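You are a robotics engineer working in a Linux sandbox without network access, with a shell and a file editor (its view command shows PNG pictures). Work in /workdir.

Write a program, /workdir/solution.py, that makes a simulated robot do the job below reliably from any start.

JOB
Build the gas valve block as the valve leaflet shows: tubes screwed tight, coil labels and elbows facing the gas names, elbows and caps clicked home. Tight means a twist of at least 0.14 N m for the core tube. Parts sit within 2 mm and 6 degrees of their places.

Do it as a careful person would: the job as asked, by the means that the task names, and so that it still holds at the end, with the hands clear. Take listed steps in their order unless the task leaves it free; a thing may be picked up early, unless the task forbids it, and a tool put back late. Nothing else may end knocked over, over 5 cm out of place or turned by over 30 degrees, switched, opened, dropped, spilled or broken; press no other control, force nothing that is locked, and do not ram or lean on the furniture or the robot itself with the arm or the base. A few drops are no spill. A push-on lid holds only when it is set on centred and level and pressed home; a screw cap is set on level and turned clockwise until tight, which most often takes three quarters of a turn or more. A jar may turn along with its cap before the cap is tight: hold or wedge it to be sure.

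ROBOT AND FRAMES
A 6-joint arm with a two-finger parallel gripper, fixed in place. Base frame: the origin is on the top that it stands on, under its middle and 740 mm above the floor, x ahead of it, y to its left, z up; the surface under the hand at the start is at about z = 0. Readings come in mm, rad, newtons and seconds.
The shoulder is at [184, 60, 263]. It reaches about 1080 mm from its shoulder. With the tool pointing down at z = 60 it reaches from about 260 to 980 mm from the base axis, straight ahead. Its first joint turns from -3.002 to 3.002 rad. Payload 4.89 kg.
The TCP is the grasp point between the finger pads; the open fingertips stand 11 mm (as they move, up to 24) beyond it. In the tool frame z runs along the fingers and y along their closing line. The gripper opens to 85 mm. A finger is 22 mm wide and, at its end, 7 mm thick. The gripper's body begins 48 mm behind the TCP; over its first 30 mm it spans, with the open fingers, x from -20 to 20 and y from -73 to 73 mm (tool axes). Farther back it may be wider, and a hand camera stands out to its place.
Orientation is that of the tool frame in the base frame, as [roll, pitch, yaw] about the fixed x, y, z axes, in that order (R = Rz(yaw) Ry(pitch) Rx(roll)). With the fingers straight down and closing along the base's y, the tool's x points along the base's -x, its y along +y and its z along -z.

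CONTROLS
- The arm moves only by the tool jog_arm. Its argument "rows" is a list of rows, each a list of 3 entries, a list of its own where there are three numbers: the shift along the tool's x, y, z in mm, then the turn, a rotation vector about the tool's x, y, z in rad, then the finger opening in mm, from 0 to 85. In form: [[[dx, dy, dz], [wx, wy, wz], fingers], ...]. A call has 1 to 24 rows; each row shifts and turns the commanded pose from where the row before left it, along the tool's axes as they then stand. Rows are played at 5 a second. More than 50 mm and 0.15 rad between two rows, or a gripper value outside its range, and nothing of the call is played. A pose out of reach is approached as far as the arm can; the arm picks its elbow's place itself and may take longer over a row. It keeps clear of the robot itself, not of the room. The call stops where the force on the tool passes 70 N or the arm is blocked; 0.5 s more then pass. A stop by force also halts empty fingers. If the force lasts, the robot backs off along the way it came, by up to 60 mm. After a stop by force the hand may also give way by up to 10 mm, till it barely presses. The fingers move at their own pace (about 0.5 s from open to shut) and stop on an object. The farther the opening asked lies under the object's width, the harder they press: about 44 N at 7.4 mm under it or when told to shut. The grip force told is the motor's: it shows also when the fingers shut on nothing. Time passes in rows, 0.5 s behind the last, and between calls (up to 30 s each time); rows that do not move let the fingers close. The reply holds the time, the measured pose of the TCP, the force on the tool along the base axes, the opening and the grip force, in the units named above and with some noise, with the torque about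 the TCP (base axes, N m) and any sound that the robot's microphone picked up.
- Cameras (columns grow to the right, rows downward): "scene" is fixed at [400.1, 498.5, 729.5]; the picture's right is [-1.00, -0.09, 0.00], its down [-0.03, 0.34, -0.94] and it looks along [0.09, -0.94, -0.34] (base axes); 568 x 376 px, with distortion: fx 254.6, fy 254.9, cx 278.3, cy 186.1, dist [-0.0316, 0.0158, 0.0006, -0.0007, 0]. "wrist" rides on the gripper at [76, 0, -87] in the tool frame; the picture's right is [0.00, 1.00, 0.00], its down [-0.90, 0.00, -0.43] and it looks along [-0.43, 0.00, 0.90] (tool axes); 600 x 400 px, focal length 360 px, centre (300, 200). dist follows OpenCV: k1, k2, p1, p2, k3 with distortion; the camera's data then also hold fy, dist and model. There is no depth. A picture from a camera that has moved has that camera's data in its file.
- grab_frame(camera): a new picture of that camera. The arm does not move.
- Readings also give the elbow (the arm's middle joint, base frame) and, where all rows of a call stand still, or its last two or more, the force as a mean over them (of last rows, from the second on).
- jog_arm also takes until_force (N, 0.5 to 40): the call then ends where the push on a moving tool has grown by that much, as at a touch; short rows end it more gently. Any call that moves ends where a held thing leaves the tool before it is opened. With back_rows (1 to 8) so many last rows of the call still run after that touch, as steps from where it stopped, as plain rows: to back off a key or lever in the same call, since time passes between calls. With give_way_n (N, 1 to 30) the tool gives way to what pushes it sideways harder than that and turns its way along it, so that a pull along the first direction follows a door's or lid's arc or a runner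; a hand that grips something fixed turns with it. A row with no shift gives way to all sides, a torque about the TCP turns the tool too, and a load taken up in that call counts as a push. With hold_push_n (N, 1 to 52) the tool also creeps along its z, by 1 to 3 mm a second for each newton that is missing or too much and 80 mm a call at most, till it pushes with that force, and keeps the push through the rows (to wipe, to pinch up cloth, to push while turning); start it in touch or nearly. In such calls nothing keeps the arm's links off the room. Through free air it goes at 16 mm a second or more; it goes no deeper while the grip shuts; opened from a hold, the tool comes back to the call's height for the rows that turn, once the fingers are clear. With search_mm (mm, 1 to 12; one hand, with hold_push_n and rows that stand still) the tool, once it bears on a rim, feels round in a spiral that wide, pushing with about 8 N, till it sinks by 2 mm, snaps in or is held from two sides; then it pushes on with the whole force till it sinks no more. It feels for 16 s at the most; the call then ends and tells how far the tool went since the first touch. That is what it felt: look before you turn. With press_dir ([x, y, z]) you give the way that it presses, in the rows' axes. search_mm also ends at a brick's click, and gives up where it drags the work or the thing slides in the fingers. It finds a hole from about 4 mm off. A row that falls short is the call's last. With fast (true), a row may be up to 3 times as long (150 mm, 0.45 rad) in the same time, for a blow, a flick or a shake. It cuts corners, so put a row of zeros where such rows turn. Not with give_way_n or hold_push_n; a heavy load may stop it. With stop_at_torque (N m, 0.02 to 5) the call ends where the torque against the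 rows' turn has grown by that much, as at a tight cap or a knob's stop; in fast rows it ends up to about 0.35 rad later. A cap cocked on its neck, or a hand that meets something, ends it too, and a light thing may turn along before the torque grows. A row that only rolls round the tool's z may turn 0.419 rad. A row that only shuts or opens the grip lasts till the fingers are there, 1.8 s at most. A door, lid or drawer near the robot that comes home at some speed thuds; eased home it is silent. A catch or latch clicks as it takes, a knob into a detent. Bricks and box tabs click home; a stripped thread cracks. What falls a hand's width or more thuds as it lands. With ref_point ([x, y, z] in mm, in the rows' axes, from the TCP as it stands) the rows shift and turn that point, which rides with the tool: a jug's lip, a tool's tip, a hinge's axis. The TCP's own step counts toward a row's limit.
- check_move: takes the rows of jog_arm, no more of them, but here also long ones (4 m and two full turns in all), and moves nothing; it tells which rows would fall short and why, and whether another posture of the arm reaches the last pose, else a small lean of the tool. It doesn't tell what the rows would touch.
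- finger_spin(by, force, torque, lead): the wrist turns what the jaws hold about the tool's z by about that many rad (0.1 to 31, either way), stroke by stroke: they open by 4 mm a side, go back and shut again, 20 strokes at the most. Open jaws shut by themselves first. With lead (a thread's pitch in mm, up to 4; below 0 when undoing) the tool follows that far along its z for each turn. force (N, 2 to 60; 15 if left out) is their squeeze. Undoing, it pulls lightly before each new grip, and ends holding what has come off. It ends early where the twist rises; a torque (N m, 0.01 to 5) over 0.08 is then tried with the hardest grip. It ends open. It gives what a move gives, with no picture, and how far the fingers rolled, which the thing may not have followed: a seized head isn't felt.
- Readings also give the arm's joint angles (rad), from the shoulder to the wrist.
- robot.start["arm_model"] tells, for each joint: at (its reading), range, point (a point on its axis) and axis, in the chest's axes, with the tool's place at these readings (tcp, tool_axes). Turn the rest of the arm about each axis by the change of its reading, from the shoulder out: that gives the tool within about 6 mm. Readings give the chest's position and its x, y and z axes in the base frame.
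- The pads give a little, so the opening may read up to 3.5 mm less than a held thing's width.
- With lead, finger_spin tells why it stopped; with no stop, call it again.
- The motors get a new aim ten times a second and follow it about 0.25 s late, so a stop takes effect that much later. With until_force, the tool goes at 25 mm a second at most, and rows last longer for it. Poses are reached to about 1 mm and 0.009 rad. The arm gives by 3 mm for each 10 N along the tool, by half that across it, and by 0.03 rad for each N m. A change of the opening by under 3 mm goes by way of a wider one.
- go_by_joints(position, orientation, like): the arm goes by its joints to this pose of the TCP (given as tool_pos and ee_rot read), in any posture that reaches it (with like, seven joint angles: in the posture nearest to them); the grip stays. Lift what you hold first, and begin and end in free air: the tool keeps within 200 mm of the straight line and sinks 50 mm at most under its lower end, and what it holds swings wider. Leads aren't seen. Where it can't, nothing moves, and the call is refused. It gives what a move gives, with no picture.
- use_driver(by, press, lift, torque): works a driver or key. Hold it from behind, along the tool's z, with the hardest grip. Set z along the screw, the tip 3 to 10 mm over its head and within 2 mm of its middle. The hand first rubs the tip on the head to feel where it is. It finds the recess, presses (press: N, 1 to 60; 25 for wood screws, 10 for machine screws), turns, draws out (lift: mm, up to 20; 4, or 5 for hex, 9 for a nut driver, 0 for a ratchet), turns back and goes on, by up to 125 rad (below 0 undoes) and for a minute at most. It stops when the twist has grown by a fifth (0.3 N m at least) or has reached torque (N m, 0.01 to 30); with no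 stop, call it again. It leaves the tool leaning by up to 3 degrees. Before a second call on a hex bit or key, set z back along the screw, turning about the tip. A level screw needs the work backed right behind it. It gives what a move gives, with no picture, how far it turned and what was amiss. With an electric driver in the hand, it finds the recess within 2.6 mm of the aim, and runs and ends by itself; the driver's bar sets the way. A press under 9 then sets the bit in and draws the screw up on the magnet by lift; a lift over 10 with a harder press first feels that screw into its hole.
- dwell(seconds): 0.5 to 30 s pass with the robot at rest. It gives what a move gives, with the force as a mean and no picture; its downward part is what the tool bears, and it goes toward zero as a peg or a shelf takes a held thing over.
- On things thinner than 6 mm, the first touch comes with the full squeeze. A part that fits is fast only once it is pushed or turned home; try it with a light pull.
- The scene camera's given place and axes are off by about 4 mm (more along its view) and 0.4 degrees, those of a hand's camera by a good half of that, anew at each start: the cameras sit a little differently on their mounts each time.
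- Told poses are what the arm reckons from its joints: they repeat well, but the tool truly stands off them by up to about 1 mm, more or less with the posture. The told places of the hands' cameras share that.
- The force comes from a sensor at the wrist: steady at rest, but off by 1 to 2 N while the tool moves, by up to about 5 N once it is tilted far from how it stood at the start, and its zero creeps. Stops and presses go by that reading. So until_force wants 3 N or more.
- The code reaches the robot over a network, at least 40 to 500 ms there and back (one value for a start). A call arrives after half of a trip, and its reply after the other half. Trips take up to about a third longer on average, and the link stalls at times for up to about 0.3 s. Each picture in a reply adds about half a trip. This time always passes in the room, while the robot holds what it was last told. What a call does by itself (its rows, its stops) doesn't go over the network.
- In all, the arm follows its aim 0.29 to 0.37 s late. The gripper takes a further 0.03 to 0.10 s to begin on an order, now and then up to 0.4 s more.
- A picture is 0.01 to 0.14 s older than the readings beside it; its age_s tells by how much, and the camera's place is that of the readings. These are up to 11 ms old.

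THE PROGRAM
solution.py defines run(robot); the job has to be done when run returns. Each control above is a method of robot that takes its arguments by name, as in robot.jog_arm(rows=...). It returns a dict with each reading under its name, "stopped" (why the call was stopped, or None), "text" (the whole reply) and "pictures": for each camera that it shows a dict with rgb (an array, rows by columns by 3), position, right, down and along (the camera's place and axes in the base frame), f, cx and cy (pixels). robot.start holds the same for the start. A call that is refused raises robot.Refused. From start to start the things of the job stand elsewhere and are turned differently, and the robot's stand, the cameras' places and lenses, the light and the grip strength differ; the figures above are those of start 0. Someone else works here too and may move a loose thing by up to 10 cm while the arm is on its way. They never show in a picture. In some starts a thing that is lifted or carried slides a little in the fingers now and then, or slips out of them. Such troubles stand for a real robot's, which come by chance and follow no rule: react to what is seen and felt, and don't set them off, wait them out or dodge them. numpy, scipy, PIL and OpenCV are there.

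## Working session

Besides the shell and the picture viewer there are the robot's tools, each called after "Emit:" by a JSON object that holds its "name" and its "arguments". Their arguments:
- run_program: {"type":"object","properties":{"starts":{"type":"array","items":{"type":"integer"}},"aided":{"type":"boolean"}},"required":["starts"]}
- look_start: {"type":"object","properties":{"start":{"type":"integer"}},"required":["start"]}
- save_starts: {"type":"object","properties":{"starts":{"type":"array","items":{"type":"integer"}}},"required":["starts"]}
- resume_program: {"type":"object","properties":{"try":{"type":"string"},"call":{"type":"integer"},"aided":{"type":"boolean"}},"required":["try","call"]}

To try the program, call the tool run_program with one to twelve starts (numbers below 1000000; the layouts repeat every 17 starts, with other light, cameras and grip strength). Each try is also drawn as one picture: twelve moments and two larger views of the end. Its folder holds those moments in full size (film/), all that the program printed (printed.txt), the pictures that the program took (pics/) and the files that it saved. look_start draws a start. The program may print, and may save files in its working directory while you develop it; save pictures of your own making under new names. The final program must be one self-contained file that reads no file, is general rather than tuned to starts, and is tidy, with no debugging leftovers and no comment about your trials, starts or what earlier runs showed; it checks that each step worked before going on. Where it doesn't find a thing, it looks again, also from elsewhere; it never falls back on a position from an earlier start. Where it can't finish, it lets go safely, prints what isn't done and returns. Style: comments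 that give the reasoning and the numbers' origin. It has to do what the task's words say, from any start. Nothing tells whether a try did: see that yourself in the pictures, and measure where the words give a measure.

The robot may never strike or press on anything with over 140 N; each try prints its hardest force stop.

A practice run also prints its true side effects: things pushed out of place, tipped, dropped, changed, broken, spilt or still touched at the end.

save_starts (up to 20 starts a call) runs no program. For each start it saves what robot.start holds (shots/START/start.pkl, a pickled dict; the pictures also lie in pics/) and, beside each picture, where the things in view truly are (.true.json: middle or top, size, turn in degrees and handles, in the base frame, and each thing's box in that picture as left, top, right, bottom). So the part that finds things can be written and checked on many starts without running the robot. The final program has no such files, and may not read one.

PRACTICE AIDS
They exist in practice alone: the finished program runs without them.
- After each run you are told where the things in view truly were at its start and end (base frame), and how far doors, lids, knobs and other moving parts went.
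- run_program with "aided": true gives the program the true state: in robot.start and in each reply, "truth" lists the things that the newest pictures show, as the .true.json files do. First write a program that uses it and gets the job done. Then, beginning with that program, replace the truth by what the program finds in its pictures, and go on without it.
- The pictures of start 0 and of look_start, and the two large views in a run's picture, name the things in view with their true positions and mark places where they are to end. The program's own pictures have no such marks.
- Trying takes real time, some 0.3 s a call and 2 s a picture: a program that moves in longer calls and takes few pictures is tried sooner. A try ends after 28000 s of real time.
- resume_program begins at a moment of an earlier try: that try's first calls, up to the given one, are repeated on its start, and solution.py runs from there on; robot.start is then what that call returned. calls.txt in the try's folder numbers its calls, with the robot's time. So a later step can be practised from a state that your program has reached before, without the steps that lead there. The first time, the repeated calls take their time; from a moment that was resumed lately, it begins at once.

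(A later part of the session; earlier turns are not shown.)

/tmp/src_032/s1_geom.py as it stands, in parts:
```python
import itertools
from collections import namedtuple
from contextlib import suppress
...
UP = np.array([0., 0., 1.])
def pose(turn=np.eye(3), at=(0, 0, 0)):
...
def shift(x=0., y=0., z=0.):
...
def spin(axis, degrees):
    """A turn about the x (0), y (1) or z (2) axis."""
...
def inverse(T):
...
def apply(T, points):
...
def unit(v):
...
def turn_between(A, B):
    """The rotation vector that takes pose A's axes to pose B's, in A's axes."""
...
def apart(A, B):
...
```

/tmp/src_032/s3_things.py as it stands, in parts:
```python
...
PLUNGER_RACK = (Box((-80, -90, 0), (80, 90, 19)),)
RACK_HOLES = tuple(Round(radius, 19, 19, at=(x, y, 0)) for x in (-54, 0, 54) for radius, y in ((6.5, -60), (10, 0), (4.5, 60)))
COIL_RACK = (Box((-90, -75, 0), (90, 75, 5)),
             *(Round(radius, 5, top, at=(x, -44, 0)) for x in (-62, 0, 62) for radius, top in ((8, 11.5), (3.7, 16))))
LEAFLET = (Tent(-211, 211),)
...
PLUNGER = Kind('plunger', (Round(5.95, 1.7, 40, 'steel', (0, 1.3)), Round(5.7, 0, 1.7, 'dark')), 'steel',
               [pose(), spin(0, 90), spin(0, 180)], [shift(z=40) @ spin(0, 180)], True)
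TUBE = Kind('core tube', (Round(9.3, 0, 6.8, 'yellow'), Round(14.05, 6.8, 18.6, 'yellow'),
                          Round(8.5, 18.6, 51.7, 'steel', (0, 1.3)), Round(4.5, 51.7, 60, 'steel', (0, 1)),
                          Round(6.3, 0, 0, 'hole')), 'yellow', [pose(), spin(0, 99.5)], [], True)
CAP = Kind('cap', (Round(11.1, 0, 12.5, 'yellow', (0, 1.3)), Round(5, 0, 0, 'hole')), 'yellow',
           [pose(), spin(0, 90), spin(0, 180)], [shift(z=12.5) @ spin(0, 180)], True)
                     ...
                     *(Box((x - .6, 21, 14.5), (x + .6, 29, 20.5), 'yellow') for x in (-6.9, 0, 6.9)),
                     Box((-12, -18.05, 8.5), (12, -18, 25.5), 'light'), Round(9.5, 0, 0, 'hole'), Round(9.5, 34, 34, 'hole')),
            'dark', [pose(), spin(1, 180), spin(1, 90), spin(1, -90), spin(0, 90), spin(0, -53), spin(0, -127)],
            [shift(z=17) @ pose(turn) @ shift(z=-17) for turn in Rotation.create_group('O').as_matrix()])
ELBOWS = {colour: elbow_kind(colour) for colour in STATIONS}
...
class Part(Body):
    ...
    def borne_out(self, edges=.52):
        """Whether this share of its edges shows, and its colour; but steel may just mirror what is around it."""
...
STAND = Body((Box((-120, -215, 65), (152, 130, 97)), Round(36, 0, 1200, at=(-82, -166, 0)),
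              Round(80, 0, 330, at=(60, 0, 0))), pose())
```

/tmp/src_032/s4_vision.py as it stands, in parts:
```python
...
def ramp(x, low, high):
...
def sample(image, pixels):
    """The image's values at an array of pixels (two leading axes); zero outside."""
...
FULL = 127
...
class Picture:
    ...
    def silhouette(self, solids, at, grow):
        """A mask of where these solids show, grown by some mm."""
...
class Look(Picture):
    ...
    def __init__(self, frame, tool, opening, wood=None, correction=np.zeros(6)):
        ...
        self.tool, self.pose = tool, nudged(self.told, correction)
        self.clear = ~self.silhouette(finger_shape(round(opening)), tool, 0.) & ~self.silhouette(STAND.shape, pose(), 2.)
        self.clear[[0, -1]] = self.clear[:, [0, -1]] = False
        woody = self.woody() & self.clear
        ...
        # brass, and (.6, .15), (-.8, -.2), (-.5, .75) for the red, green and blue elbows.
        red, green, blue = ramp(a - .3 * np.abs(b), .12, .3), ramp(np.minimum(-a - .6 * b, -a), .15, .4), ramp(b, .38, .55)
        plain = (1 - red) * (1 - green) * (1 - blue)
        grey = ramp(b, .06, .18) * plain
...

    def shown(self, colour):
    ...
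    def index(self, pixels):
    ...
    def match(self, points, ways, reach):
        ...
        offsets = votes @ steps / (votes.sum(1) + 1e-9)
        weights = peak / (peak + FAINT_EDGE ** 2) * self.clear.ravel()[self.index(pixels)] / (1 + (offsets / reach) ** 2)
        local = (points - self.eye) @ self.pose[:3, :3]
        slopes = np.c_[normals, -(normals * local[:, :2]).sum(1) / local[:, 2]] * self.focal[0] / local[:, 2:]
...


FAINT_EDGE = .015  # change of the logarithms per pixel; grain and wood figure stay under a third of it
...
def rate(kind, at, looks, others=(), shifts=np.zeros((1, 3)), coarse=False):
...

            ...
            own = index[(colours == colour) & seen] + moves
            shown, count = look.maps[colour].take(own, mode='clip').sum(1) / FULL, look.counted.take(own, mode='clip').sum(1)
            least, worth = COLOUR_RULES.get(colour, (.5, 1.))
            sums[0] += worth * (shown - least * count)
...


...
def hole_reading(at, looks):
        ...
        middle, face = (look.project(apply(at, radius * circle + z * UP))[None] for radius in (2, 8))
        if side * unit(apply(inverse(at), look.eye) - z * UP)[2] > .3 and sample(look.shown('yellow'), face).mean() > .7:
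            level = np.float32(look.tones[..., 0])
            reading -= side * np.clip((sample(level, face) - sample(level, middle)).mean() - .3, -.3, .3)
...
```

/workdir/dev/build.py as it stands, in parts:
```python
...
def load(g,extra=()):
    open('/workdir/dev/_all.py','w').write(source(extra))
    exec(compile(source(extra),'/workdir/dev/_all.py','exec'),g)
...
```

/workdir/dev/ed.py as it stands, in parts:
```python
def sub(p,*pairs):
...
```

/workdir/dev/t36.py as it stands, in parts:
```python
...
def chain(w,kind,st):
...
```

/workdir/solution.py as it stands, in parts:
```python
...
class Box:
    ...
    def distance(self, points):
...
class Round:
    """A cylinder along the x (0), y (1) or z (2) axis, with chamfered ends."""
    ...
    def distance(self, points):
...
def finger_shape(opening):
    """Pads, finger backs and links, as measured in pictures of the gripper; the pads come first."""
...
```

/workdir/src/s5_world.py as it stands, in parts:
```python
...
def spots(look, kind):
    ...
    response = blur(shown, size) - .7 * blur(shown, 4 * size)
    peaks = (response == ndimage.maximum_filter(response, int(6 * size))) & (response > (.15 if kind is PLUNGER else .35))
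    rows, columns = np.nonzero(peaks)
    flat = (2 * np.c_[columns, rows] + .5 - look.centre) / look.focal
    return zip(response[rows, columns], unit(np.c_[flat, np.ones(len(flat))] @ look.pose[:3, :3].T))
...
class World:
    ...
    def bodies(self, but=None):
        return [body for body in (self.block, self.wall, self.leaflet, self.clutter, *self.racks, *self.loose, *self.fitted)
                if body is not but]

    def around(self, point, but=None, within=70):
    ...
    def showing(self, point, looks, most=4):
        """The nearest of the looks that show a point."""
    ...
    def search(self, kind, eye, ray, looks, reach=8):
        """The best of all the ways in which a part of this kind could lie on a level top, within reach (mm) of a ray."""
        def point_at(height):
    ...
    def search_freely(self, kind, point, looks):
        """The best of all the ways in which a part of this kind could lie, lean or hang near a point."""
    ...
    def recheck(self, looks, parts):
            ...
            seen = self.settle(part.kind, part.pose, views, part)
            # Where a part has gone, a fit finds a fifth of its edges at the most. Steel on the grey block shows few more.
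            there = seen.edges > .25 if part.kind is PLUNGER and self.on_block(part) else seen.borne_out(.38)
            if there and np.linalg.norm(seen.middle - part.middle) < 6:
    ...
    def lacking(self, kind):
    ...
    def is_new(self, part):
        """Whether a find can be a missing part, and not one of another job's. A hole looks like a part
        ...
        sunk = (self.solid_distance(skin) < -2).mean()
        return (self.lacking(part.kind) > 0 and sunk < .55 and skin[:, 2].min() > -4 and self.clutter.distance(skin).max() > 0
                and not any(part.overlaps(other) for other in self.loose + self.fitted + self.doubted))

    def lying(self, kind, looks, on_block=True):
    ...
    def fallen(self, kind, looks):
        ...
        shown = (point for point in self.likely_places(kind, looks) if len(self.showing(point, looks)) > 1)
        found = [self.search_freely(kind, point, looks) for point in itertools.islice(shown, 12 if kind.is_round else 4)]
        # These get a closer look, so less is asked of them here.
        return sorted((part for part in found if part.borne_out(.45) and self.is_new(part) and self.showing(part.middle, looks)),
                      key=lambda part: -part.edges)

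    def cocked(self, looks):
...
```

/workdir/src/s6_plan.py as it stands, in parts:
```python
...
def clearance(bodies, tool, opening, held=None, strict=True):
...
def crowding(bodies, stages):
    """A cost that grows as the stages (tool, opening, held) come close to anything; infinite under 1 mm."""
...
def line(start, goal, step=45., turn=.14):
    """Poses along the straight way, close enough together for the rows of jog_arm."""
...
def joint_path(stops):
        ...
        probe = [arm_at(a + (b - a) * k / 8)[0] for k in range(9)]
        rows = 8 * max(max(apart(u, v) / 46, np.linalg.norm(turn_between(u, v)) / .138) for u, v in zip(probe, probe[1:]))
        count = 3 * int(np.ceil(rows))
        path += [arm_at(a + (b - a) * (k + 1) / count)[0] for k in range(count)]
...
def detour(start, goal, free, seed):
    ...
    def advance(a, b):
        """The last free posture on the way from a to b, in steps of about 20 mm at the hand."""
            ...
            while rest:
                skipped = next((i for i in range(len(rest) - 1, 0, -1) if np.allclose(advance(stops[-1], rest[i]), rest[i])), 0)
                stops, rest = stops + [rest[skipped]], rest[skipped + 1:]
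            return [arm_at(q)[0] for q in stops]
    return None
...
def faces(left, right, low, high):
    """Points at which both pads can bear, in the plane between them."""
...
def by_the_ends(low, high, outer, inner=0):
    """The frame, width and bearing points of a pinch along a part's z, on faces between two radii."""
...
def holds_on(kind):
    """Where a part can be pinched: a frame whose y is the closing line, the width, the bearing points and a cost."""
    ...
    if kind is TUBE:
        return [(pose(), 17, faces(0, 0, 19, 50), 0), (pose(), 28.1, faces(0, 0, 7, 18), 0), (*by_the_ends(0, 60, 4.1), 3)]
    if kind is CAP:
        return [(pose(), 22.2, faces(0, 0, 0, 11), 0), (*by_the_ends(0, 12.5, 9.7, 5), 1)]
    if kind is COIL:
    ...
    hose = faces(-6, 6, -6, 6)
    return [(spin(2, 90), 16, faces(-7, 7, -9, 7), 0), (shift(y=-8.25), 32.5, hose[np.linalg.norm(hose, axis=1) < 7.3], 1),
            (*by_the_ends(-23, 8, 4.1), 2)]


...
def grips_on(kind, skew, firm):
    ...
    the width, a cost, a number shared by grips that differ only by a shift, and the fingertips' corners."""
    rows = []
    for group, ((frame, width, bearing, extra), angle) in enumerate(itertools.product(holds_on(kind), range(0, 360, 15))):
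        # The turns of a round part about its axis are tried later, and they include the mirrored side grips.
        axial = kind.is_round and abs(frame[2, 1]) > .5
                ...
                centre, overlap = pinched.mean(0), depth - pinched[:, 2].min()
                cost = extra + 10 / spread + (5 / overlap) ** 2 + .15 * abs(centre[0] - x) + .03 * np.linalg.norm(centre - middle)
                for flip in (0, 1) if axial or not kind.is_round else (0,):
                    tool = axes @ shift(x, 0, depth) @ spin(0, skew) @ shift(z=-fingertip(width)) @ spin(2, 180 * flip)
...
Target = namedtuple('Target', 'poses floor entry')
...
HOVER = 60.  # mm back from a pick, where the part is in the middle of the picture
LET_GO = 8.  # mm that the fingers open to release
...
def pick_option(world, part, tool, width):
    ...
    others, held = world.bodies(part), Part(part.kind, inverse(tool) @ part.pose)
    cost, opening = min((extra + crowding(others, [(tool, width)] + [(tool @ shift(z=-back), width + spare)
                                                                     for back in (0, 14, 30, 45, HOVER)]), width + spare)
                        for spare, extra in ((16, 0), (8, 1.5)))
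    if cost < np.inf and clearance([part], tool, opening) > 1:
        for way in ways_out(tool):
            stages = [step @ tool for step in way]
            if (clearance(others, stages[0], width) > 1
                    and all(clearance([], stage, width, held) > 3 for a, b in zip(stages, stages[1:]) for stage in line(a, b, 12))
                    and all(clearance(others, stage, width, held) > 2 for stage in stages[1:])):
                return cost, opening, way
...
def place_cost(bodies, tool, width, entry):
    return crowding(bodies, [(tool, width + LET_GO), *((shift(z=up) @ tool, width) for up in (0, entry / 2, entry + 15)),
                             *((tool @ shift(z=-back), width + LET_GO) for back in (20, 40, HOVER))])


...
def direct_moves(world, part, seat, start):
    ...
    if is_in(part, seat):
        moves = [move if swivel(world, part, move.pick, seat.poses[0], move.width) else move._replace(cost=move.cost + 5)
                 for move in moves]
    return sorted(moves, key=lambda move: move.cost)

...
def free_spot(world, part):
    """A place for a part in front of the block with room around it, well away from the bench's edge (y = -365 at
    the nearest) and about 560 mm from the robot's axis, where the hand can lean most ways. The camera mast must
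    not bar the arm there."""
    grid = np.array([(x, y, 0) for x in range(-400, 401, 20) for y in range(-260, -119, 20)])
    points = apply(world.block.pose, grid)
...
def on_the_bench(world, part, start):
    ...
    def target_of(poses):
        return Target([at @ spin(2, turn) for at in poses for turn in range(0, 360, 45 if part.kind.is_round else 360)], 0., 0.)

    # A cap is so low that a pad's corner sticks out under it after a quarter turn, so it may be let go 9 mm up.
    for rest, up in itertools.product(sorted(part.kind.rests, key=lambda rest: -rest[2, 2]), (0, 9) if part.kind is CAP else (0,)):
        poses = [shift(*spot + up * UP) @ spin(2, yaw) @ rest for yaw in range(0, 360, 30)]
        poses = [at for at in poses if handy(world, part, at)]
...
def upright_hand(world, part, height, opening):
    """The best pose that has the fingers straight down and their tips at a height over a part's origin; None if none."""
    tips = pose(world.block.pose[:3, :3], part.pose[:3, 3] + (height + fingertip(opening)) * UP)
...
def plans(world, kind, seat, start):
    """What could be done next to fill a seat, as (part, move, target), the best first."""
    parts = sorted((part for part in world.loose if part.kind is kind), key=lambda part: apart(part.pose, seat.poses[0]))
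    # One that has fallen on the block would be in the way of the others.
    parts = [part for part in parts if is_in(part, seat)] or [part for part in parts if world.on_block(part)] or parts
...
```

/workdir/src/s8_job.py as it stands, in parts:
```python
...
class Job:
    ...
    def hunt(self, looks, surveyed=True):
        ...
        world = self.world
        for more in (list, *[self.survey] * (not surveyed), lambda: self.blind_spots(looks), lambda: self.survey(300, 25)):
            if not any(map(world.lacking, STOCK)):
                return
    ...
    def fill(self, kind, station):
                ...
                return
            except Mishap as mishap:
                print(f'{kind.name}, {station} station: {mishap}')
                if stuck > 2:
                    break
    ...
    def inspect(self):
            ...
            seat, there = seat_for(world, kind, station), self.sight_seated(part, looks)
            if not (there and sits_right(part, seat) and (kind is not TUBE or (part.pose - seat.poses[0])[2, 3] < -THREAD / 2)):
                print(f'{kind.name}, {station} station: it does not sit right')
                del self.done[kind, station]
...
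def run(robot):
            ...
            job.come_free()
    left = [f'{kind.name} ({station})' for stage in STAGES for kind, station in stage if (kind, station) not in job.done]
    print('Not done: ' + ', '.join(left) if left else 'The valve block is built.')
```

```bash
cd /workdir; export OMP_NUM_THREADS=1; cp -r src /tmp/src_033; cat > /tmp/e4.py <<'EOF'
import sys; sys.path.insert(0,'/workdir/dev')
from ed import sub
sub('src/s1_geom.py',
("""import itertools
""",'''"""Builds the gas valve block as its leaflet shows.

The leaflet's order is: plungers into the bores, dark end down; core tubes screwed tight over them; each elbow
clicked into the port of its colour, hose towards the gas names; coils over the tubes, labels the same way; caps
clicked onto the studs.

The block is spotted by its three coloured ports and measured from close by, which also calibrates the hand camera.
A survey of the bench then finds racks, leaflet and parts by fitting their shapes to edges and colours. For each
part the program plans one grip that suits both the pick and the seat, regripping where there is none. It sights
the part before the pick, in the fingers and in its seat, and inspects the block after each of the leaflet's steps.
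Whatever has been moved or has slipped out is searched for and taken up again.

Lengths are in mm; angles are in degrees unless they belong to joints, rotation vectors or the robot's controls.
"""
import itertools
'''))
sub('src/s3_things.py',
("""RACK_HOLES = tuple(Round(radius, 19, 19, at=(x, y, 0)) for x in (-54, 0, 54) for radius, y in ((6.5, -60), (10, 0), (4.5, 60)))
""","""RACK_HOLES = tuple(Round(radius, 19, 19, at=(x, y, 0))
                   for x in (-54, 0, 54) for radius, y in ((6.5, -60), (10, 0), (4.5, 60)))
"""),
("""'light'), Round(9.5, 0, 0, 'hole'), Round(9.5, 34, 34, 'hole')),
""","""'light'),
                     Round(9.5, 0, 0, 'hole'), Round(9.5, 34, 34, 'hole')),
"""))
sub('src/s4_vision.py',
("""        self.clear = ~self.silhouette(finger_shape(round(opening)), tool, 0.) & ~self.silhouette(STAND.shape, pose(), 2.)
""","""        fingers = self.silhouette(finger_shape(round(opening)), tool, 0.)
        self.clear = ~fingers & ~self.silhouette(STAND.shape, pose(), 2.)
"""),
("""        red, green, blue = ramp(a - .3 * np.abs(b), .12, .3), ramp(np.minimum(-a - .6 * b, -a), .15, .4), ramp(b, .38, .55)
""","""        red, blue = ramp(a - .3 * np.abs(b), .12, .3), ramp(b, .38, .55)
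        green = ramp(np.minimum(-a - .6 * b, -a), .15, .4)
"""),
("""        weights = peak / (peak + FAINT_EDGE ** 2) * self.clear.ravel()[self.index(pixels)] / (1 + (offsets / reach) ** 2)
""","""        clear = self.clear.ravel()[self.index(pixels)]
        weights = clear * peak / (peak + FAINT_EDGE ** 2) / (1 + (offsets / reach) ** 2)
"""),
("""            shown, count = look.maps[colour].take(own, mode='clip').sum(1) / FULL, look.counted.take(own, mode='clip').sum(1)
""","""            shown = look.maps[colour].take(own, mode='clip').sum(1) / FULL
            count = look.counted.take(own, mode='clip').sum(1)
"""),
("""        if side * unit(apply(inverse(at), look.eye) - z * UP)[2] > .3 and sample(look.shown('yellow'), face).mean() > .7:
""","""        ray = unit(apply(inverse(at), look.eye) - z * UP)
        if side * ray[2] > .3 and sample(look.shown('yellow'), face).mean() > .7:
"""))
sub('src/s5_world.py',
("""    peaks = (response == ndimage.maximum_filter(response, int(6 * size))) & (response > (.15 if kind is PLUNGER else .35))
    rows, columns = np.nonzero(peaks)
""","""    peaks = response == ndimage.maximum_filter(response, int(6 * size))
    rows, columns = np.nonzero(peaks & (response > (.15 if kind is PLUNGER else .35)))
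"""),
("""        return [body for body in (self.block, self.wall, self.leaflet, self.clutter, *self.racks, *self.loose, *self.fitted)
                if body is not but]
""","""        furniture = [self.block, self.wall, self.leaflet, self.clutter, *self.racks]
        return [body for body in furniture + self.loose + self.fitted if body is not but]
"""),
("The best of all the ways in which a part of this kind could lie on a level top, within reach (mm) of a ray.",
 "The best of all the ways in which a part of this kind could lie on a level top within reach of a ray."),
("""            # Where a part has gone, a fit finds a fifth of its edges at the most. Steel on the grey block shows few more.
""","""            # Where a part has gone, a fit finds a fifth of its edges at most. Steel on the grey block shows few more.
"""),
("""        return (self.lacking(part.kind) > 0 and sunk < .55 and skin[:, 2].min() > -4 and self.clutter.distance(skin).max() > 0
""","""        return (self.lacking(part.kind) > 0 and sunk < .55 and skin[:, 2].min() > -4
                and self.clutter.distance(skin).max() > 0
"""),
("""        found = [self.search_freely(kind, point, looks) for point in itertools.islice(shown, 12 if kind.is_round else 4)]
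        # These get a closer look, so less is asked of them here.
        return sorted((part for part in found if part.borne_out(.45) and self.is_new(part) and self.showing(part.middle, looks)),
                      key=lambda part: -part.edges)
""","""        fits = [self.search_freely(kind, point, looks) for point in itertools.islice(shown, 12 if kind.is_round else 4)]
        # These get a closer look, so less is asked of them here.
        found = [part for part in fits if part.borne_out(.45) and self.is_new(part) and self.showing(part.middle, looks)]
        return sorted(found, key=lambda part: -part.edges)
""".replace("found = [part for part in fits if part.borne_out(.45) and self.is_new(part) and self.showing(part.middle, looks)]",
"found = [part for part in fits\n                 if part.borne_out(.45) and self.is_new(part) and self.showing(part.middle, looks)]")))
sub('src/s6_plan.py',
("""        rows = 8 * max(max(apart(u, v) / 46, np.linalg.norm(turn_between(u, v)) / .138) for u, v in zip(probe, probe[1:]))
""","""        # A row may be 50 mm and 0.15 rad long; 8 percent of that are left for unevenness between the probes.
        rows = 8 * max(max(apart(u, v) / 46, np.linalg.norm(turn_between(u, v)) / .138)
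                       for u, v in zip(probe, probe[1:]))
"""),
("""                skipped = next((i for i in range(len(rest) - 1, 0, -1) if np.allclose(advance(stops[-1], rest[i]), rest[i])), 0)
""","""                skipped = next((i for i in range(len(rest) - 1, 0, -1)
                                if np.allclose(advance(stops[-1], rest[i]), rest[i])), 0)
"""),
("""        return [(pose(), 17, faces(0, 0, 19, 50), 0), (pose(), 28.1, faces(0, 0, 7, 18), 0), (*by_the_ends(0, 60, 4.1), 3)]
""","""        return [(pose(), 17, faces(0, 0, 19, 50), 0), (pose(), 28.1, faces(0, 0, 7, 18), 0),
                (*by_the_ends(0, 60, 4.1), 3)]
"""),
("""    return [(spin(2, 90), 16, faces(-7, 7, -9, 7), 0), (shift(y=-8.25), 32.5, hose[np.linalg.norm(hose, axis=1) < 7.3], 1),
            (*by_the_ends(-23, 8, 4.1), 2)]
""","""    return [(spin(2, 90), 16, faces(-7, 7, -9, 7), 0),
            (shift(y=-8.25), 32.5, hose[np.linalg.norm(hose, axis=1) < 7.3], 1), (*by_the_ends(-23, 8, 4.1), 2)]
"""),
("""    rows = []
    for group, ((frame, width, bearing, extra), angle) in enumerate(itertools.product(holds_on(kind), range(0, 360, 15))):
""","""    rows, pinches = [], itertools.product(holds_on(kind), range(0, 360, 15))
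    for group, ((frame, width, bearing, extra), angle) in enumerate(pinches):
"""),
("""                cost = extra + 10 / spread + (5 / overlap) ** 2 + .15 * abs(centre[0] - x) + .03 * np.linalg.norm(centre - middle)
""","""                off_centre = .15 * abs(centre[0] - x) + .03 * np.linalg.norm(centre - middle)
                cost = extra + 10 / spread + (5 / overlap) ** 2 + off_centre
"""),
("""    cost, opening = min((extra + crowding(others, [(tool, width)] + [(tool @ shift(z=-back), width + spare)
                                                                     for back in (0, 14, 30, 45, HOVER)]), width + spare)
                        for spare, extra in ((16, 0), (8, 1.5)))
""","""    way_in = [tool @ shift(z=-back) for back in (0, 14, 30, 45, HOVER)]
    cost, opening = min((extra + crowding(others, [(tool, width), *((stage, wide) for stage in way_in)]), wide)
                        for wide, extra in ((width + 16, 0), (width + 8, 1.5)))
"""),
("""            if (clearance(others, stages[0], width) > 1
                    and all(clearance([], stage, width, held) > 3 for a, b in zip(stages, stages[1:]) for stage in line(a, b, 12))
""","""            between = [stage for a, b in zip(stages, stages[1:]) for stage in line(a, b, 12)]
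            if (clearance(others, stages[0], width) > 1
                    and all(clearance([], stage, width, held) > 3 for stage in between)
"""),
("""    return crowding(bodies, [(tool, width + LET_GO), *((shift(z=up) @ tool, width) for up in (0, entry / 2, entry + 15)),
                             *((tool @ shift(z=-back), width + LET_GO) for back in (20, 40, HOVER))])
""","""    return crowding(bodies, [(tool @ shift(z=-back), width + LET_GO) for back in (0, 20, 40, HOVER)]
                    + [(shift(z=up) @ tool, width) for up in (0, entry / 2, entry + 15)])
"""),
("""        moves = [move if swivel(world, part, move.pick, seat.poses[0], move.width) else move._replace(cost=move.cost + 5)
                 for move in moves]
""","""        moves = [move if swivel(world, part, move.pick, seat.poses[0], move.width)
                 else move._replace(cost=move.cost + 5) for move in moves]
"""),
("""        return Target([at @ spin(2, turn) for at in poses for turn in range(0, 360, 45 if part.kind.is_round else 360)], 0., 0.)
""","""        turns = range(0, 360, 45 if part.kind.is_round else 360)
        return Target([at @ spin(2, turn) for at in poses for turn in turns], 0., 0.)
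"""),
("""    for rest, up in itertools.product(sorted(part.kind.rests, key=lambda rest: -rest[2, 2]), (0, 9) if part.kind is CAP else (0,)):
""","""    heights = (0, 9) if part.kind is CAP else (0,)
    for rest, up in itertools.product(sorted(part.kind.rests, key=lambda rest: -rest[2, 2]), heights):
"""),
("The best pose that has the fingers straight down and their tips at a height over a part's origin; None if none.",
 "The best pose with the fingers straight down and their tips at a height over a part's origin; None if none."),
("""    parts = sorted((part for part in world.loose if part.kind is kind), key=lambda part: apart(part.pose, seat.poses[0]))
""","""    parts = [part for part in world.loose if part.kind is kind]
    parts.sort(key=lambda part: apart(part.pose, seat.poses[0]))
"""),
("""    \"\"\"A place for a part in front of the block with room around it, well away from the bench's edge (y = -365 at
    the nearest) and about 560 mm from the robot's axis, where the hand can lean most ways. The camera mast must
    not bar the arm there.\"\"\"
""","""    \"\"\"A place for a part with room around it, in front of the block but well short of the bench's edge, which is
    some 380 mm away. At 560 mm from the robot's axis the hand can lean most ways, unless the mast bars the arm.\"\"\"
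"""))
sub('src/s8_job.py',
("""        for more in (list, *[self.survey] * (not surveyed), lambda: self.blind_spots(looks), lambda: self.survey(300, 25)):
""","""        rounds = [list] if surveyed else [list, self.survey]
        for more in (*rounds, lambda: self.blind_spots(looks), lambda: self.survey(300, 25)):
"""),
("""            if not (there and sits_right(part, seat) and (kind is not TUBE or (part.pose - seat.poses[0])[2, 3] < -THREAD / 2)):
""","""            unscrewed = kind is TUBE and (part.pose - seat.poses[0])[2, 3] > -THREAD / 2
            if not there or unscrewed or not sits_right(part, seat):
"""),
("""    except Mishap as mishap:
        print(f'Stopped: {mishap}.')
""","""    except Exception as trouble:  # whatever it is, the hand has to let go and the rest has to be told
        print(f'Stopped: {trouble}.')
"""),
("""    left = [f'{kind.name} ({station})' for stage in STAGES for kind, station in stage if (kind, station) not in job.done]
""","""    left = [f'{kind.name} ({station})' for kind, station in itertools.chain(*STAGES) if (kind, station) not in job.done]
"""))
EOF
python /tmp/e4.py; awk 'length>120{print FILENAME":"FNR": "$0}' src/*.py; python dev/build.py; python -c "
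import ast,sys,collections
s=open('solution.py').read(); t=ast.parse(s)
import re
names=[n.name for n in ast.walk(t) if isinstance(n,(ast.FunctionDef,ast.ClassDef))]+[x.id for n in t.body if isinstance(n,ast.Assign) for y in n.targets for x in ast.walk(y) if isinstance(x,ast.Name)]
print([n for n in names if len(re.findall(r'\b'+n+r'\b',s))<2])
"; cd dev; timeout 500 python t10.py 102 118 > /tmp/a0 & cd /workdir/dev; timeout 500 python t6.py 108 105 113 2>&1 | tail -12 | cut -c1-250; wait; cat /tmp/a0
```

```text
['run']
108 14 searches 0 4.7 11.6
   labels [0.0, 0.0, 0.0] [0.77, 0.73, 0.69, 0.74, 0.75]
105 15 searches 0 4.3 8.0
   labels [0.41, 0.41, 0.0] [0.82, 0.72, 0.71, 0.78, 0.76, 0.78]
113 15 searches 0 4.5 7.2
   labels [0.0, 0.0, 0.25] [0.79, 0.67, 0.66, 0.83, 0.78, 0.74]
102 60 s core 3.6 w17+16 l0/0 | core 11.4 w17+16 l55/45 | gree BENCH 6.8 w32+16 l0/0 | gree 13.5 w32+16 l45/45 | red  PORT-165 4.7 w16+16 l7/30 | red  8.8 w16+16 l0/0 | blue PORT60 11.9 w32+16 l45/45 | blue 5.0 w16+16 l15/15 sw | coil 3.5 w32+16 l0/0 | coil 5.0 w32+16 l30/30 | cap 7.7 w22+16 l0/0 | cap 7.7 w22+16 l0/0 | cap 8.2 w22+16 l0/0 |
118 38 s core 3.9 w17+16 l15/15 | gree 10.7 w16+16 l30/60 | red  BENCH 9.7 w32+16 l30/30 | red  PORT-60 11.6 w32+16 l45/45 | red  5.0 w16+16 l15/15 sw | blue 4.9 w16+16 l22/15 | coil 4.5 w32+16 l24/30 | coil 5.1 w32+16 l30/30 | cap 7.7 w22+16 l0/0 | cap 14.4 w22+16 l45/45 | cap 17.2 w22+16 l60/60 |
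```

Emit:
{"name": "run_program", "arguments": {"starts": [204,205,206,207,208,209,210,211]}}

```text
start 204: the program ran to its end; ended at 1044 s after 468 calls; force stops 0; side effects: none; picture: runs/034_start204/film.png
truly, at the start (base frame, mm): valve plunger middle [592.0, -388.0, 20.0], turned -146.0 degrees; valve coil middle [207.0, -434.0, 17.0], turned -89.0 degrees; valve plunger middle [899.0, -345.0, 20.0], turned -48.0 degrees; valve coil middle [289.0, -306.0, 22.0], turned 153.0 degrees; valve plunger middle [763.0, -166.0, 20.0], turned -92.0 degrees; valve coil middle [236.0, -128.0, 17.0], turned 112.0 degrees; core tube middle [837.0, -384.0, 30.0], turned -62.0 degrees; coil cap middle [606.0, -161.0, 6.0], turned 40.0 degrees; green hose elbow middle [673.0, -436.0, 8.0], turned -26.0 degrees; core tube middle [715.0, -135.0, 12.0], turned -167.0 degrees; coil cap middle [396.0, -197.0, 6.0], turned 71.0 degrees; red hose elbow middle [861.0, -173.0, 9.0], turned 96.0 degrees; core tube middle [760.0, -443.0, 30.0], turned 77.0 degrees; coil cap middle [328.0, -251.0, 11.0], turned -81.0 degrees; blue hose elbow middle [673.0, -70.0, 8.0], turned 157.0 degrees
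truly, at the end (base frame, mm): valve coil middle [499.0, -313.0, 72.0], turned 179.0 degrees; valve coil middle [565.0, -313.0, 72.0], turned 180.0 degrees; valve coil middle [433.0, -312.0, 72.0], turned 179.0 degrees; core tube middle [499.0, -307.0, 67.0], turned -69.0 degrees; coil cap middle [565.0, -307.0, 96.0], turned 25.0 degrees; green hose elbow middle [565.0, -257.0, 46.0], turned -179.0 degrees; core tube middle [433.0, -307.0, 67.0], turned 61.0 degrees; coil cap middle [499.0, -307.0, 96.0], turned 74.0 degrees; red hose elbow middle [499.0, -257.0, 46.0], turned 180.0 degrees; core tube middle [565.0, -307.0, 67.0], turned 81.0 degrees; coil cap middle [433.0, -307.0, 96.0], turned -73.0 degrees; blue hose elbow middle [433.0, -257.0, 46.0], turned 179.0 degrees; gas manifold middle [499.0, -289.0, 22.0], turned 180.0 degrees; coil rack middle [246.0, -284.0, 8.0], turned -178.0 degrees; plunger rack middle [735.0, -290.0, 10.0], turned -180.0 degrees; valve leaflet middle [488.0, -550.0, 133.0], turned 179.0 degrees
The valve block is built.

start 205: the program ran to its end; ended at 861 s after 398 calls; force stops 0; side effects: none; picture: runs/034_start205/film.png
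truly, at the start (base frame, mm): valve plunger middle [448.0, 857.0, 20.0], turned -64.0 degrees; valve coil middle [118.0, 427.0, 17.0], turned 63.0 degrees; valve plunger middle [385.0, 819.0, 20.0], turned -49.0 degrees; valve coil middle [410.0, 329.0, 17.0], turned 102.0 degrees; valve plunger middle [183.0, 583.0, 20.0], turned -96.0 degrees; valve coil middle [181.0, 501.0, 17.0], turned -141.0 degrees; core tube middle [383.0, 604.0, 30.0], turned 3.0 degrees; coil cap middle [341.0, 136.0, 6.0], turned 179.0 degrees; green hose elbow middle [426.0, 944.0, 8.0], turned -16.0 degrees; core tube middle [153.0, 648.0, 30.0], turned -132.0 degrees; coil cap middle [406.0, 269.0, 6.0], turned 130.0 degrees; red hose elbow middle [448.0, 734.0, 8.0], turned 67.0 degrees; core tube middle [412.0, 699.0, 30.0], turned 23.0 degrees; coil cap middle [151.0, 242.0, 6.0], turned -62.0 degrees; blue hose elbow middle [262.0, 892.0, 9.0], turned -47.0 degrees; coil rack middle [290.0, 315.0, 8.0], turned -90.0 degrees
truly, at the end (base frame, mm): valve coil middle [118.0, 427.0, 17.0], turned 63.0 degrees; valve coil middle [410.0, 329.0, 17.0], turned 102.0 degrees; valve coil middle [181.0, 501.0, 17.0], turned -141.0 degrees; core tube middle [307.0, 615.0, 67.0], turned 12.0 degrees; coil cap middle [341.0, 136.0, 6.0], turned 179.0 degrees; green hose elbow middle [462.0, 961.0, 8.0], turned 24.0 degrees; core tube middle [307.0, 483.0, 67.0], turned -146.0 degrees; coil cap middle [406.0, 269.0, 6.0], turned 130.0 degrees; red hose elbow middle [448.0, 734.0, 8.0], turned 67.0 degrees; core tube middle [307.0, 549.0, 67.0], turned 36.0 degrees; coil cap middle [151.0, 242.0, 6.0], turned -62.0 degrees; blue hose elbow middle [262.0, 892.0, 9.0], turned -47.0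 degrees; gas manifold middle [289.0, 550.0, 22.0], turned -90.0 degrees; valve leaflet middle [564.0, 508.0, 133.0], turned -91.0 degrees; coil rack middle [290.0, 315.0, 8.0], turned -90.0 degrees; plunger rack middle [253.0, 779.0, 10.0], turned -93.0 degrees
green elbow, green station: the part is not between the fingers
green elbow, green station: the part is not between the fingers
green elbow, green station: the part is not between the fingers
green elbow, green station: no such part is in reach
green elbow, green station: no such part is in reach
green elbow, green station: no such part is in reach
Stopped: the green elbow of the green station could not be fitted.
Not done: green elbow (green), red elbow (red), blue elbow (blue), coil (green), coil (red), coil (blue), cap (green), cap (red), cap (blue)

start 206: the program ran to its end; ended at 1060 s after 492 calls; force stops 0; side effects: none; picture: runs/034_start206/film.png
truly, at the start (base frame, mm): valve plunger middle [914.0, -178.0, 20.0], turned 9.0 degrees; valve coil middle [340.0, -312.0, 21.0], turned 14.0 degrees; valve plunger middle [631.0, -102.0, 20.0], turned 174.0 degrees; valve coil middle [332.0, -455.0, 17.0], turned -135.0 degrees; valve plunger middle [553.0, -328.0, 20.0], turned -158.0 degrees; valve coil middle [431.0, -83.0, 17.0], turned 2.0 degrees; core tube middle [808.0, -130.0, 30.0], turned -81.0 degrees; coil cap middle [316.0, -242.0, 11.0], turned 63.0 degrees; green hose elbow middle [844.0, -349.0, 8.0], turned 165.0 degrees; core tube middle [853.0, -92.0, 30.0], turned -100.0 degrees; coil cap middle [174.0, -141.0, 6.0], turned -167.0 degrees; red hose elbow middle [600.0, -121.0, 8.0], turned 58.0 degrees; core tube middle [760.0, -113.0, 30.0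], turned 162.0 degrees; coil cap middle [370.0, -104.0, 6.0], turned -21.0 degrees; blue hose elbow middle [912.0, -250.0, 9.0], turned 79.0 degrees
truly, at the end (base frame, mm): valve coil middle [550.0, -264.0, 72.0], turned -180.0 degrees; valve coil middle [484.0, -263.0, 72.0], turned 180.0 degrees; valve coil middle [616.0, -263.0, 72.0], turned -180.0 degrees; core tube middle [550.0, -258.0, 67.0], turned -101.0 degrees; coil cap middle [550.0, -258.0, 95.0], turned 90.0 degrees; green hose elbow middle [616.0, -207.0, 46.0], turned 180.0 degrees; core tube middle [484.0, -258.0, 67.0], turned -128.0 degrees; coil cap middle [484.0, -258.0, 95.0], turned -141.0 degrees; red hose elbow middle [550.0, -207.0, 46.0], turned -180.0 degrees; core tube middle [616.0, -258.0, 67.0], turned 152.0 degrees; coil cap middle [616.0, -258.0, 96.0], turned -20.0 degrees; blue hose elbow middle [484.0, -207.0, 46.0], turned 180.0 degrees; gas manifold middle [550.0, -240.0, 22.0], turned 180.0 degrees; coil rack middle [319.0, -228.0, 8.0], turned 178.0 degrees; plunger rack middle [785.0, -240.0, 10.0], turned -180.0 degrees; valve leaflet middle [653.0, -506.0, 133.0], turned -178.0 degrees
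The valve block is built.

start 207: the program ran to its end; ended at 1001 s after 488 calls; force stops 0; side effects: none; picture: runs/034_start207/film.png
truly, at the start (base frame, mm): valve plunger middle [901.0, -154.0, 20.0], turned -67.0 degrees; valve coil middle [234.0, -301.0, 22.0], turned 85.0 degrees; valve plunger middle [944.0, -165.0, 20.0], turned 56.0 degrees; valve coil middle [582.0, -42.0, 17.0], turned -61.0 degrees; valve plunger middle [638.0, -354.0, 20.0], turned 80.0 degrees; valve coil middle [509.0, -121.0, 17.0], turned 169.0 degrees; core tube middle [901.0, -262.0, 30.0], turned -113.0 degrees; coil cap middle [208.0, -439.0, 6.0], turned -140.0 degrees; green hose elbow middle [588.0, -348.0, 8.0], turned 99.0 degrees; core tube middle [521.0, -348.0, 30.0], turned -158.0 degrees; coil cap middle [281.0, -174.0, 11.0], turned -84.0 degrees; red hose elbow middle [739.0, -389.0, 8.0], turned 94.0 degrees; core tube middle [888.0, -93.0, 30.0], turned -156.0 degrees; coil cap middle [434.0, -338.0, 6.0], turned 99.0 degrees; blue hose elbow middle [714.0, -95.0, 9.0], turned -123.0 degrees; gas manifold middle [550.0, -240.0, 22.0], turned -180.0 degrees
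truly, at the end (base frame, mm): valve coil middle [483.0, -263.0, 72.0], turned 180.0 degrees; valve coil middle [550.0, -263.0, 72.0], turned 180.0 degrees; valve coil middle [615.0, -264.0, 72.0], turned 179.0 degrees; core tube middle [550.0, -258.0, 67.0], turned -120.0 degrees; coil cap middle [550.0, -258.0, 96.0], turned -99.0 degrees; green hose elbow middle [616.0, -208.0, 46.0], turned -180.0 degrees; core tube middle [616.0, -258.0, 67.0], turned -138.0 degrees; coil cap middle [484.0, -257.0, 96.0], turned -52.0 degrees; red hose elbow middle [550.0, -207.0, 46.0], turned 179.0 degrees; core tube middle [484.0, -257.0, 67.0], turned 173.0 degrees; coil cap middle [616.0, -258.0, 96.0], turned 112.0 degrees; blue hose elbow middle [484.0, -207.0, 46.0], turned 179.0 degrees; gas manifold middle [550.0, -240.0, 22.0], turned 180.0 degrees; coil rack middle [315.0, -240.0, 8.0], turned -180.0 degrees; plunger rack middle [785.0, -240.0, 10.0], turned -180.0 degrees; valve leaflet middle [474.0, -502.0, 133.0], turned -180.0 degrees
cap, blue station: the part is not where it was
The valve block is built.

start 208: the program ran to its end; ended at 969 s after 445 calls; force stops 0; side effects: none; picture: runs/034_start208/film.png
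truly, at the start (base frame, mm): valve plunger middle [415.0, 588.0, 20.0], turned -66.0 degrees; valve coil middle [228.0, 353.0, 22.0], turned 22.0 degrees; valve plunger middle [150.0, 866.0, 20.0], turned -147.0 degrees; valve coil middle [173.0, 596.0, 17.0], turned -36.0 degrees; valve plunger middle [405.0, 534.0, 20.0], turned -110.0 degrees; valve coil middle [451.0, 276.0, 17.0], turned -159.0 degrees; core tube middle [255.0, 899.0, 30.0], turned -93.0 degrees; coil cap middle [336.0, 164.0, 6.0], turned -12.0 degrees; green hose elbow middle [391.0, 681.0, 8.0], turned 148.0 degrees; core tube middle [158.0, 716.0, 30.0], turned -97.0 degrees; coil cap middle [238.0, 189.0, 6.0], turned 112.0 degrees; red hose elbow middle [160.0, 936.0, 8.0], turned 70.0 degrees; core tube middle [414.0, 886.0, 30.0], turned -123.0 degrees; coil cap middle [394.0, 465.0, 6.0], turned 49.0 degrees; blue hose elbow middle [162.0, 770.0, 9.0], turned 40.0 degrees; red guide post middle [386.0, 62.0, 43.0], turned -90.0 degrees
truly, at the end (base frame, mm): valve coil middle [313.0, 550.0, 72.0], turned -90.0 degrees; valve coil middle [312.0, 616.0, 72.0], turned -90.0 degrees; valve coil middle [313.0, 484.0, 72.0], turned -90.0 degrees; core tube middle [308.0, 484.0, 67.0], turned -101.0 degrees; coil cap middle [307.0, 616.0, 96.0], turned 31.0 degrees; green hose elbow middle [257.0, 616.0, 46.0], turned -89.0 degrees; core tube middle [307.0, 616.0, 67.0], turned -101.0 degrees; coil cap middle [308.0, 484.0, 96.0], turned 146.0 degrees; red hose elbow middle [257.0, 550.0, 46.0], turned -89.0 degrees; core tube middle [307.0, 550.0, 67.0], turned -116.0 degrees; coil cap middle [307.0, 550.0, 96.0], turned 63.0 degrees; blue hose elbow middle [257.0, 484.0, 46.0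], turned -89.0 degrees; gas manifold middle [289.0, 550.0, 22.0], turned -90.0 degrees; coil rack middle [290.0, 315.0, 8.0], turned -90.0 degrees; plunger rack middle [290.0, 785.0, 10.0], turned -90.0 degrees; valve leaflet middle [560.0, 619.0, 133.0], turned -89.0 degrees
The valve block is built.

start 209: the program ran to its end; ended at 992 s after 433 calls; force stops 0; side effects: none; picture: runs/034_start209/film.png
truly, at the start (base frame, mm): valve coil middle [621.0, 374.0, 17.0], turned 70.0 degrees; valve plunger middle [521.0, 249.0, 20.0], turned -176.0 degrees; valve coil middle [350.0, -95.0, 17.0], turned -130.0 degrees; valve plunger middle [546.0, 440.0, 20.0], turned 93.0 degrees; valve coil middle [492.0, 58.0, 22.0], turned 125.0 degrees; core tube middle [916.0, 277.0, 30.0], turned 132.0 degrees; coil cap middle [290.0, 97.0, 6.0], turned 4.0 degrees; green hose elbow middle [782.0, 235.0, 8.0], turned 151.0 degrees; core tube middle [838.0, 389.0, 43.0], turned -126.0 degrees; coil cap middle [578.0, -83.0, 6.0], turned -81.0 degrees; red hose elbow middle [640.0, 78.0, 8.0], turned -5.0 degrees; core tube middle [776.0, 542.0, 30.0], turned -142.0 degrees; coil cap middle [430.0, 230.0, 6.0], turned 54.0 degrees; blue hose elbow middle [711.0, 503.0, 9.0], turned -119.0 degrees
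truly, at the end (base frame, mm): valve coil middle [692.0, 249.0, 72.0], turned -135.0 degrees; valve coil middle [599.0, 156.0, 72.0], turned -135.0 degrees; valve coil middle [645.0, 202.0, 72.0], turned -135.0 degrees; core tube middle [595.0, 160.0, 67.0], turned 139.0 degrees; coil cap middle [595.0, 160.0, 96.0], turned 8.0 degrees; green hose elbow middle [653.0, 288.0, 46.0], turned -134.0 degrees; core tube middle [688.0, 253.0, 67.0], turned -129.0 degrees; coil cap middle [641.0, 206.0, 96.0], turned -44.0 degrees; red hose elbow middle [606.0, 242.0, 46.0], turned -136.0 degrees; core tube middle [641.0, 206.0, 67.0], turned -159.0 degrees; coil cap middle [688.0, 253.0, 96.0], turned 58.0 degrees; blue hose elbow middle [559.0, 196.0, 46.0], turned -135.0 degrees; gas manifold middle [629.0, 219.0, 22.0], turned -135.0 degrees; coil rack middle [452.0, 55.0, 8.0], turned -134.0 degrees; valve leaflet middle [810.0, 33.0, 133.0], turned -136.0 degrees; plunger rack middle [838.0, 389.0, 10.0], turned -126.0 degrees
The valve block is built.

start 210: the program ran to its end; ended at 1286 s after 676 calls; force stops 0; side effects: none; picture: runs/034_start210/film.png
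truly, at the start (base frame, mm): valve plunger middle [170.0, -290.0, 20.0], turned -146.0 degrees; valve coil middle [171.0, -501.0, 17.0], turned -114.0 degrees; valve plunger middle [154.0, -160.0, 20.0], turned -68.0 degrees; valve coil middle [142.0, -756.0, 17.0], turned -66.0 degrees; valve plunger middle [157.0, -203.0, 20.0], turned 124.0 degrees; valve coil middle [385.0, -804.0, 17.0], turned -25.0 degrees; core tube middle [392.0, -37.0, 30.0], turned 167.0 degrees; coil cap middle [302.0, -752.0, 6.0], turned -167.0 degrees; green hose elbow middle [141.0, -346.0, 8.0], turned -100.0 degrees; core tube middle [389.0, -342.0, 30.0], turned -3.0 degrees; coil cap middle [455.0, -664.0, 6.0], turned -86.0 degrees; red hose elbow middle [165.0, -245.0, 8.0], turned -79.0 degrees; core tube middle [446.0, -143.0, 30.0], turned -71.0 degrees; coil cap middle [170.0, -659.0, 6.0], turned 64.0 degrees; blue hose elbow middle [366.0, -65.0, 16.0], turned -77.0 degrees; gas manifold middle [290.0, -400.0, 22.0], turned -90.0 degrees
truly, at the end (base frame, mm): valve coil middle [313.0, -333.0, 72.0], turned -90.0 degrees; valve coil middle [313.0, -399.0, 72.0], turned -90.0 degrees; valve coil middle [314.0, -465.0, 72.0], turned -89.0 degrees; core tube middle [308.0, -465.0, 67.0], turned 126.0 degrees; coil cap middle [308.0, -399.0, 96.0], turned -165.0 degrees; green hose elbow middle [257.0, -333.0, 46.0], turned -90.0 degrees; core tube middle [308.0, -333.0, 67.0], turned -7.0 degrees; coil cap middle [308.0, -465.0, 96.0], turned -88.0 degrees; red hose elbow middle [258.0, -399.0, 46.0], turned -90.0 degrees; core tube middle [308.0, -399.0, 67.0], turned -98.0 degrees; coil cap middle [308.0, -333.0, 96.0], turned 78.0 degrees; blue hose elbow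 middle [258.0, -465.0, 46.0], turned -90.0 degrees; gas manifold middle [290.0, -399.0, 22.0], turned -90.0 degrees; coil rack middle [290.0, -635.0, 8.0], turned -90.0 degrees; plunger rack middle [304.0, -173.0, 10.0], turned -90.0 degrees; valve leaflet middle [541.0, -420.0, 133.0], turned -90.0 degrees
plunger, red station: the part slipped out
red elbow, red station: the part is not where it was
The valve block is built.

start 211: the program ran to its end; ended at 988 s after 449 calls; force stops 0; side effects: none; picture: runs/034_start211/film.png
truly, at the start (base frame, mm): valve plunger middle [888.0, -35.0, 20.0], turned -33.0 degrees; valve coil middle [367.0, -346.0, 22.0], turned 39.0 degrees; valve plunger middle [583.0, -336.0, 20.0], turned -92.0 degrees; valve coil middle [309.0, -261.0, 22.0], turned 59.0 degrees; valve plunger middle [718.0, -348.0, 20.0], turned -52.0 degrees; valve coil middle [387.0, -121.0, 17.0], turned -94.0 degrees; core tube middle [908.0, -284.0, 30.0], turned 37.0 degrees; coil cap middle [485.0, -78.0, 6.0], turned -41.0 degrees; green hose elbow middle [646.0, -345.0, 8.0], turned -23.0 degrees; core tube middle [680.0, -123.0, 30.0], turned -60.0 degrees; coil cap middle [320.0, -117.0, 6.0], turned -37.0 degrees; red hose elbow middle [512.0, -108.0, 8.0], turned -140.0 degrees; core tube middle [786.0, -111.0, 30.0], turned -37.0 degrees; coil cap middle [242.0, -249.0, 11.0], turned -180.0 degrees; blue hose elbow middle [508.0, -339.0, 9.0], turned -172.0 degrees; gas manifold middle [550.0, -240.0, 22.0], turned -180.0 degrees
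truly, at the end (base frame, mm): valve coil middle [616.0, -263.0, 72.0], turned 180.0 degrees; valve coil middle [484.0, -262.0, 72.0], turned 180.0 degrees; valve coil middle [550.0, -262.0, 72.0], turned 180.0 degrees; core tube middle [484.0, -257.0, 67.0], turned 21.0 degrees; coil cap middle [616.0, -257.0, 96.0], turned -58.0 degrees; green hose elbow middle [616.0, -207.0, 46.0], turned -179.0 degrees; core tube middle [616.0, -257.0, 67.0], turned -64.0 degrees; coil cap middle [484.0, -257.0, 96.0], turned -22.0 degrees; red hose elbow middle [550.0, -206.0, 46.0], turned 179.0 degrees; core tube middle [550.0, -257.0, 67.0], turned -51.0 degrees; coil cap middle [550.0, -257.0, 96.0], turned -150.0 degrees; blue hose elbow middle [484.0, -206.0, 46.0], turned -179.0 degrees; gas manifold middle [550.0, -239.0, 22.0], turned 180.0 degrees; coil rack middle [309.0, -267.0, 8.0], turned -180.0 degrees; plunger rack middle [785.0, -240.0, 10.0], turned -180.0 degrees; valve leaflet middle [578.0, -490.0, 133.0], turned -178.0 degrees
The valve block is built.
```

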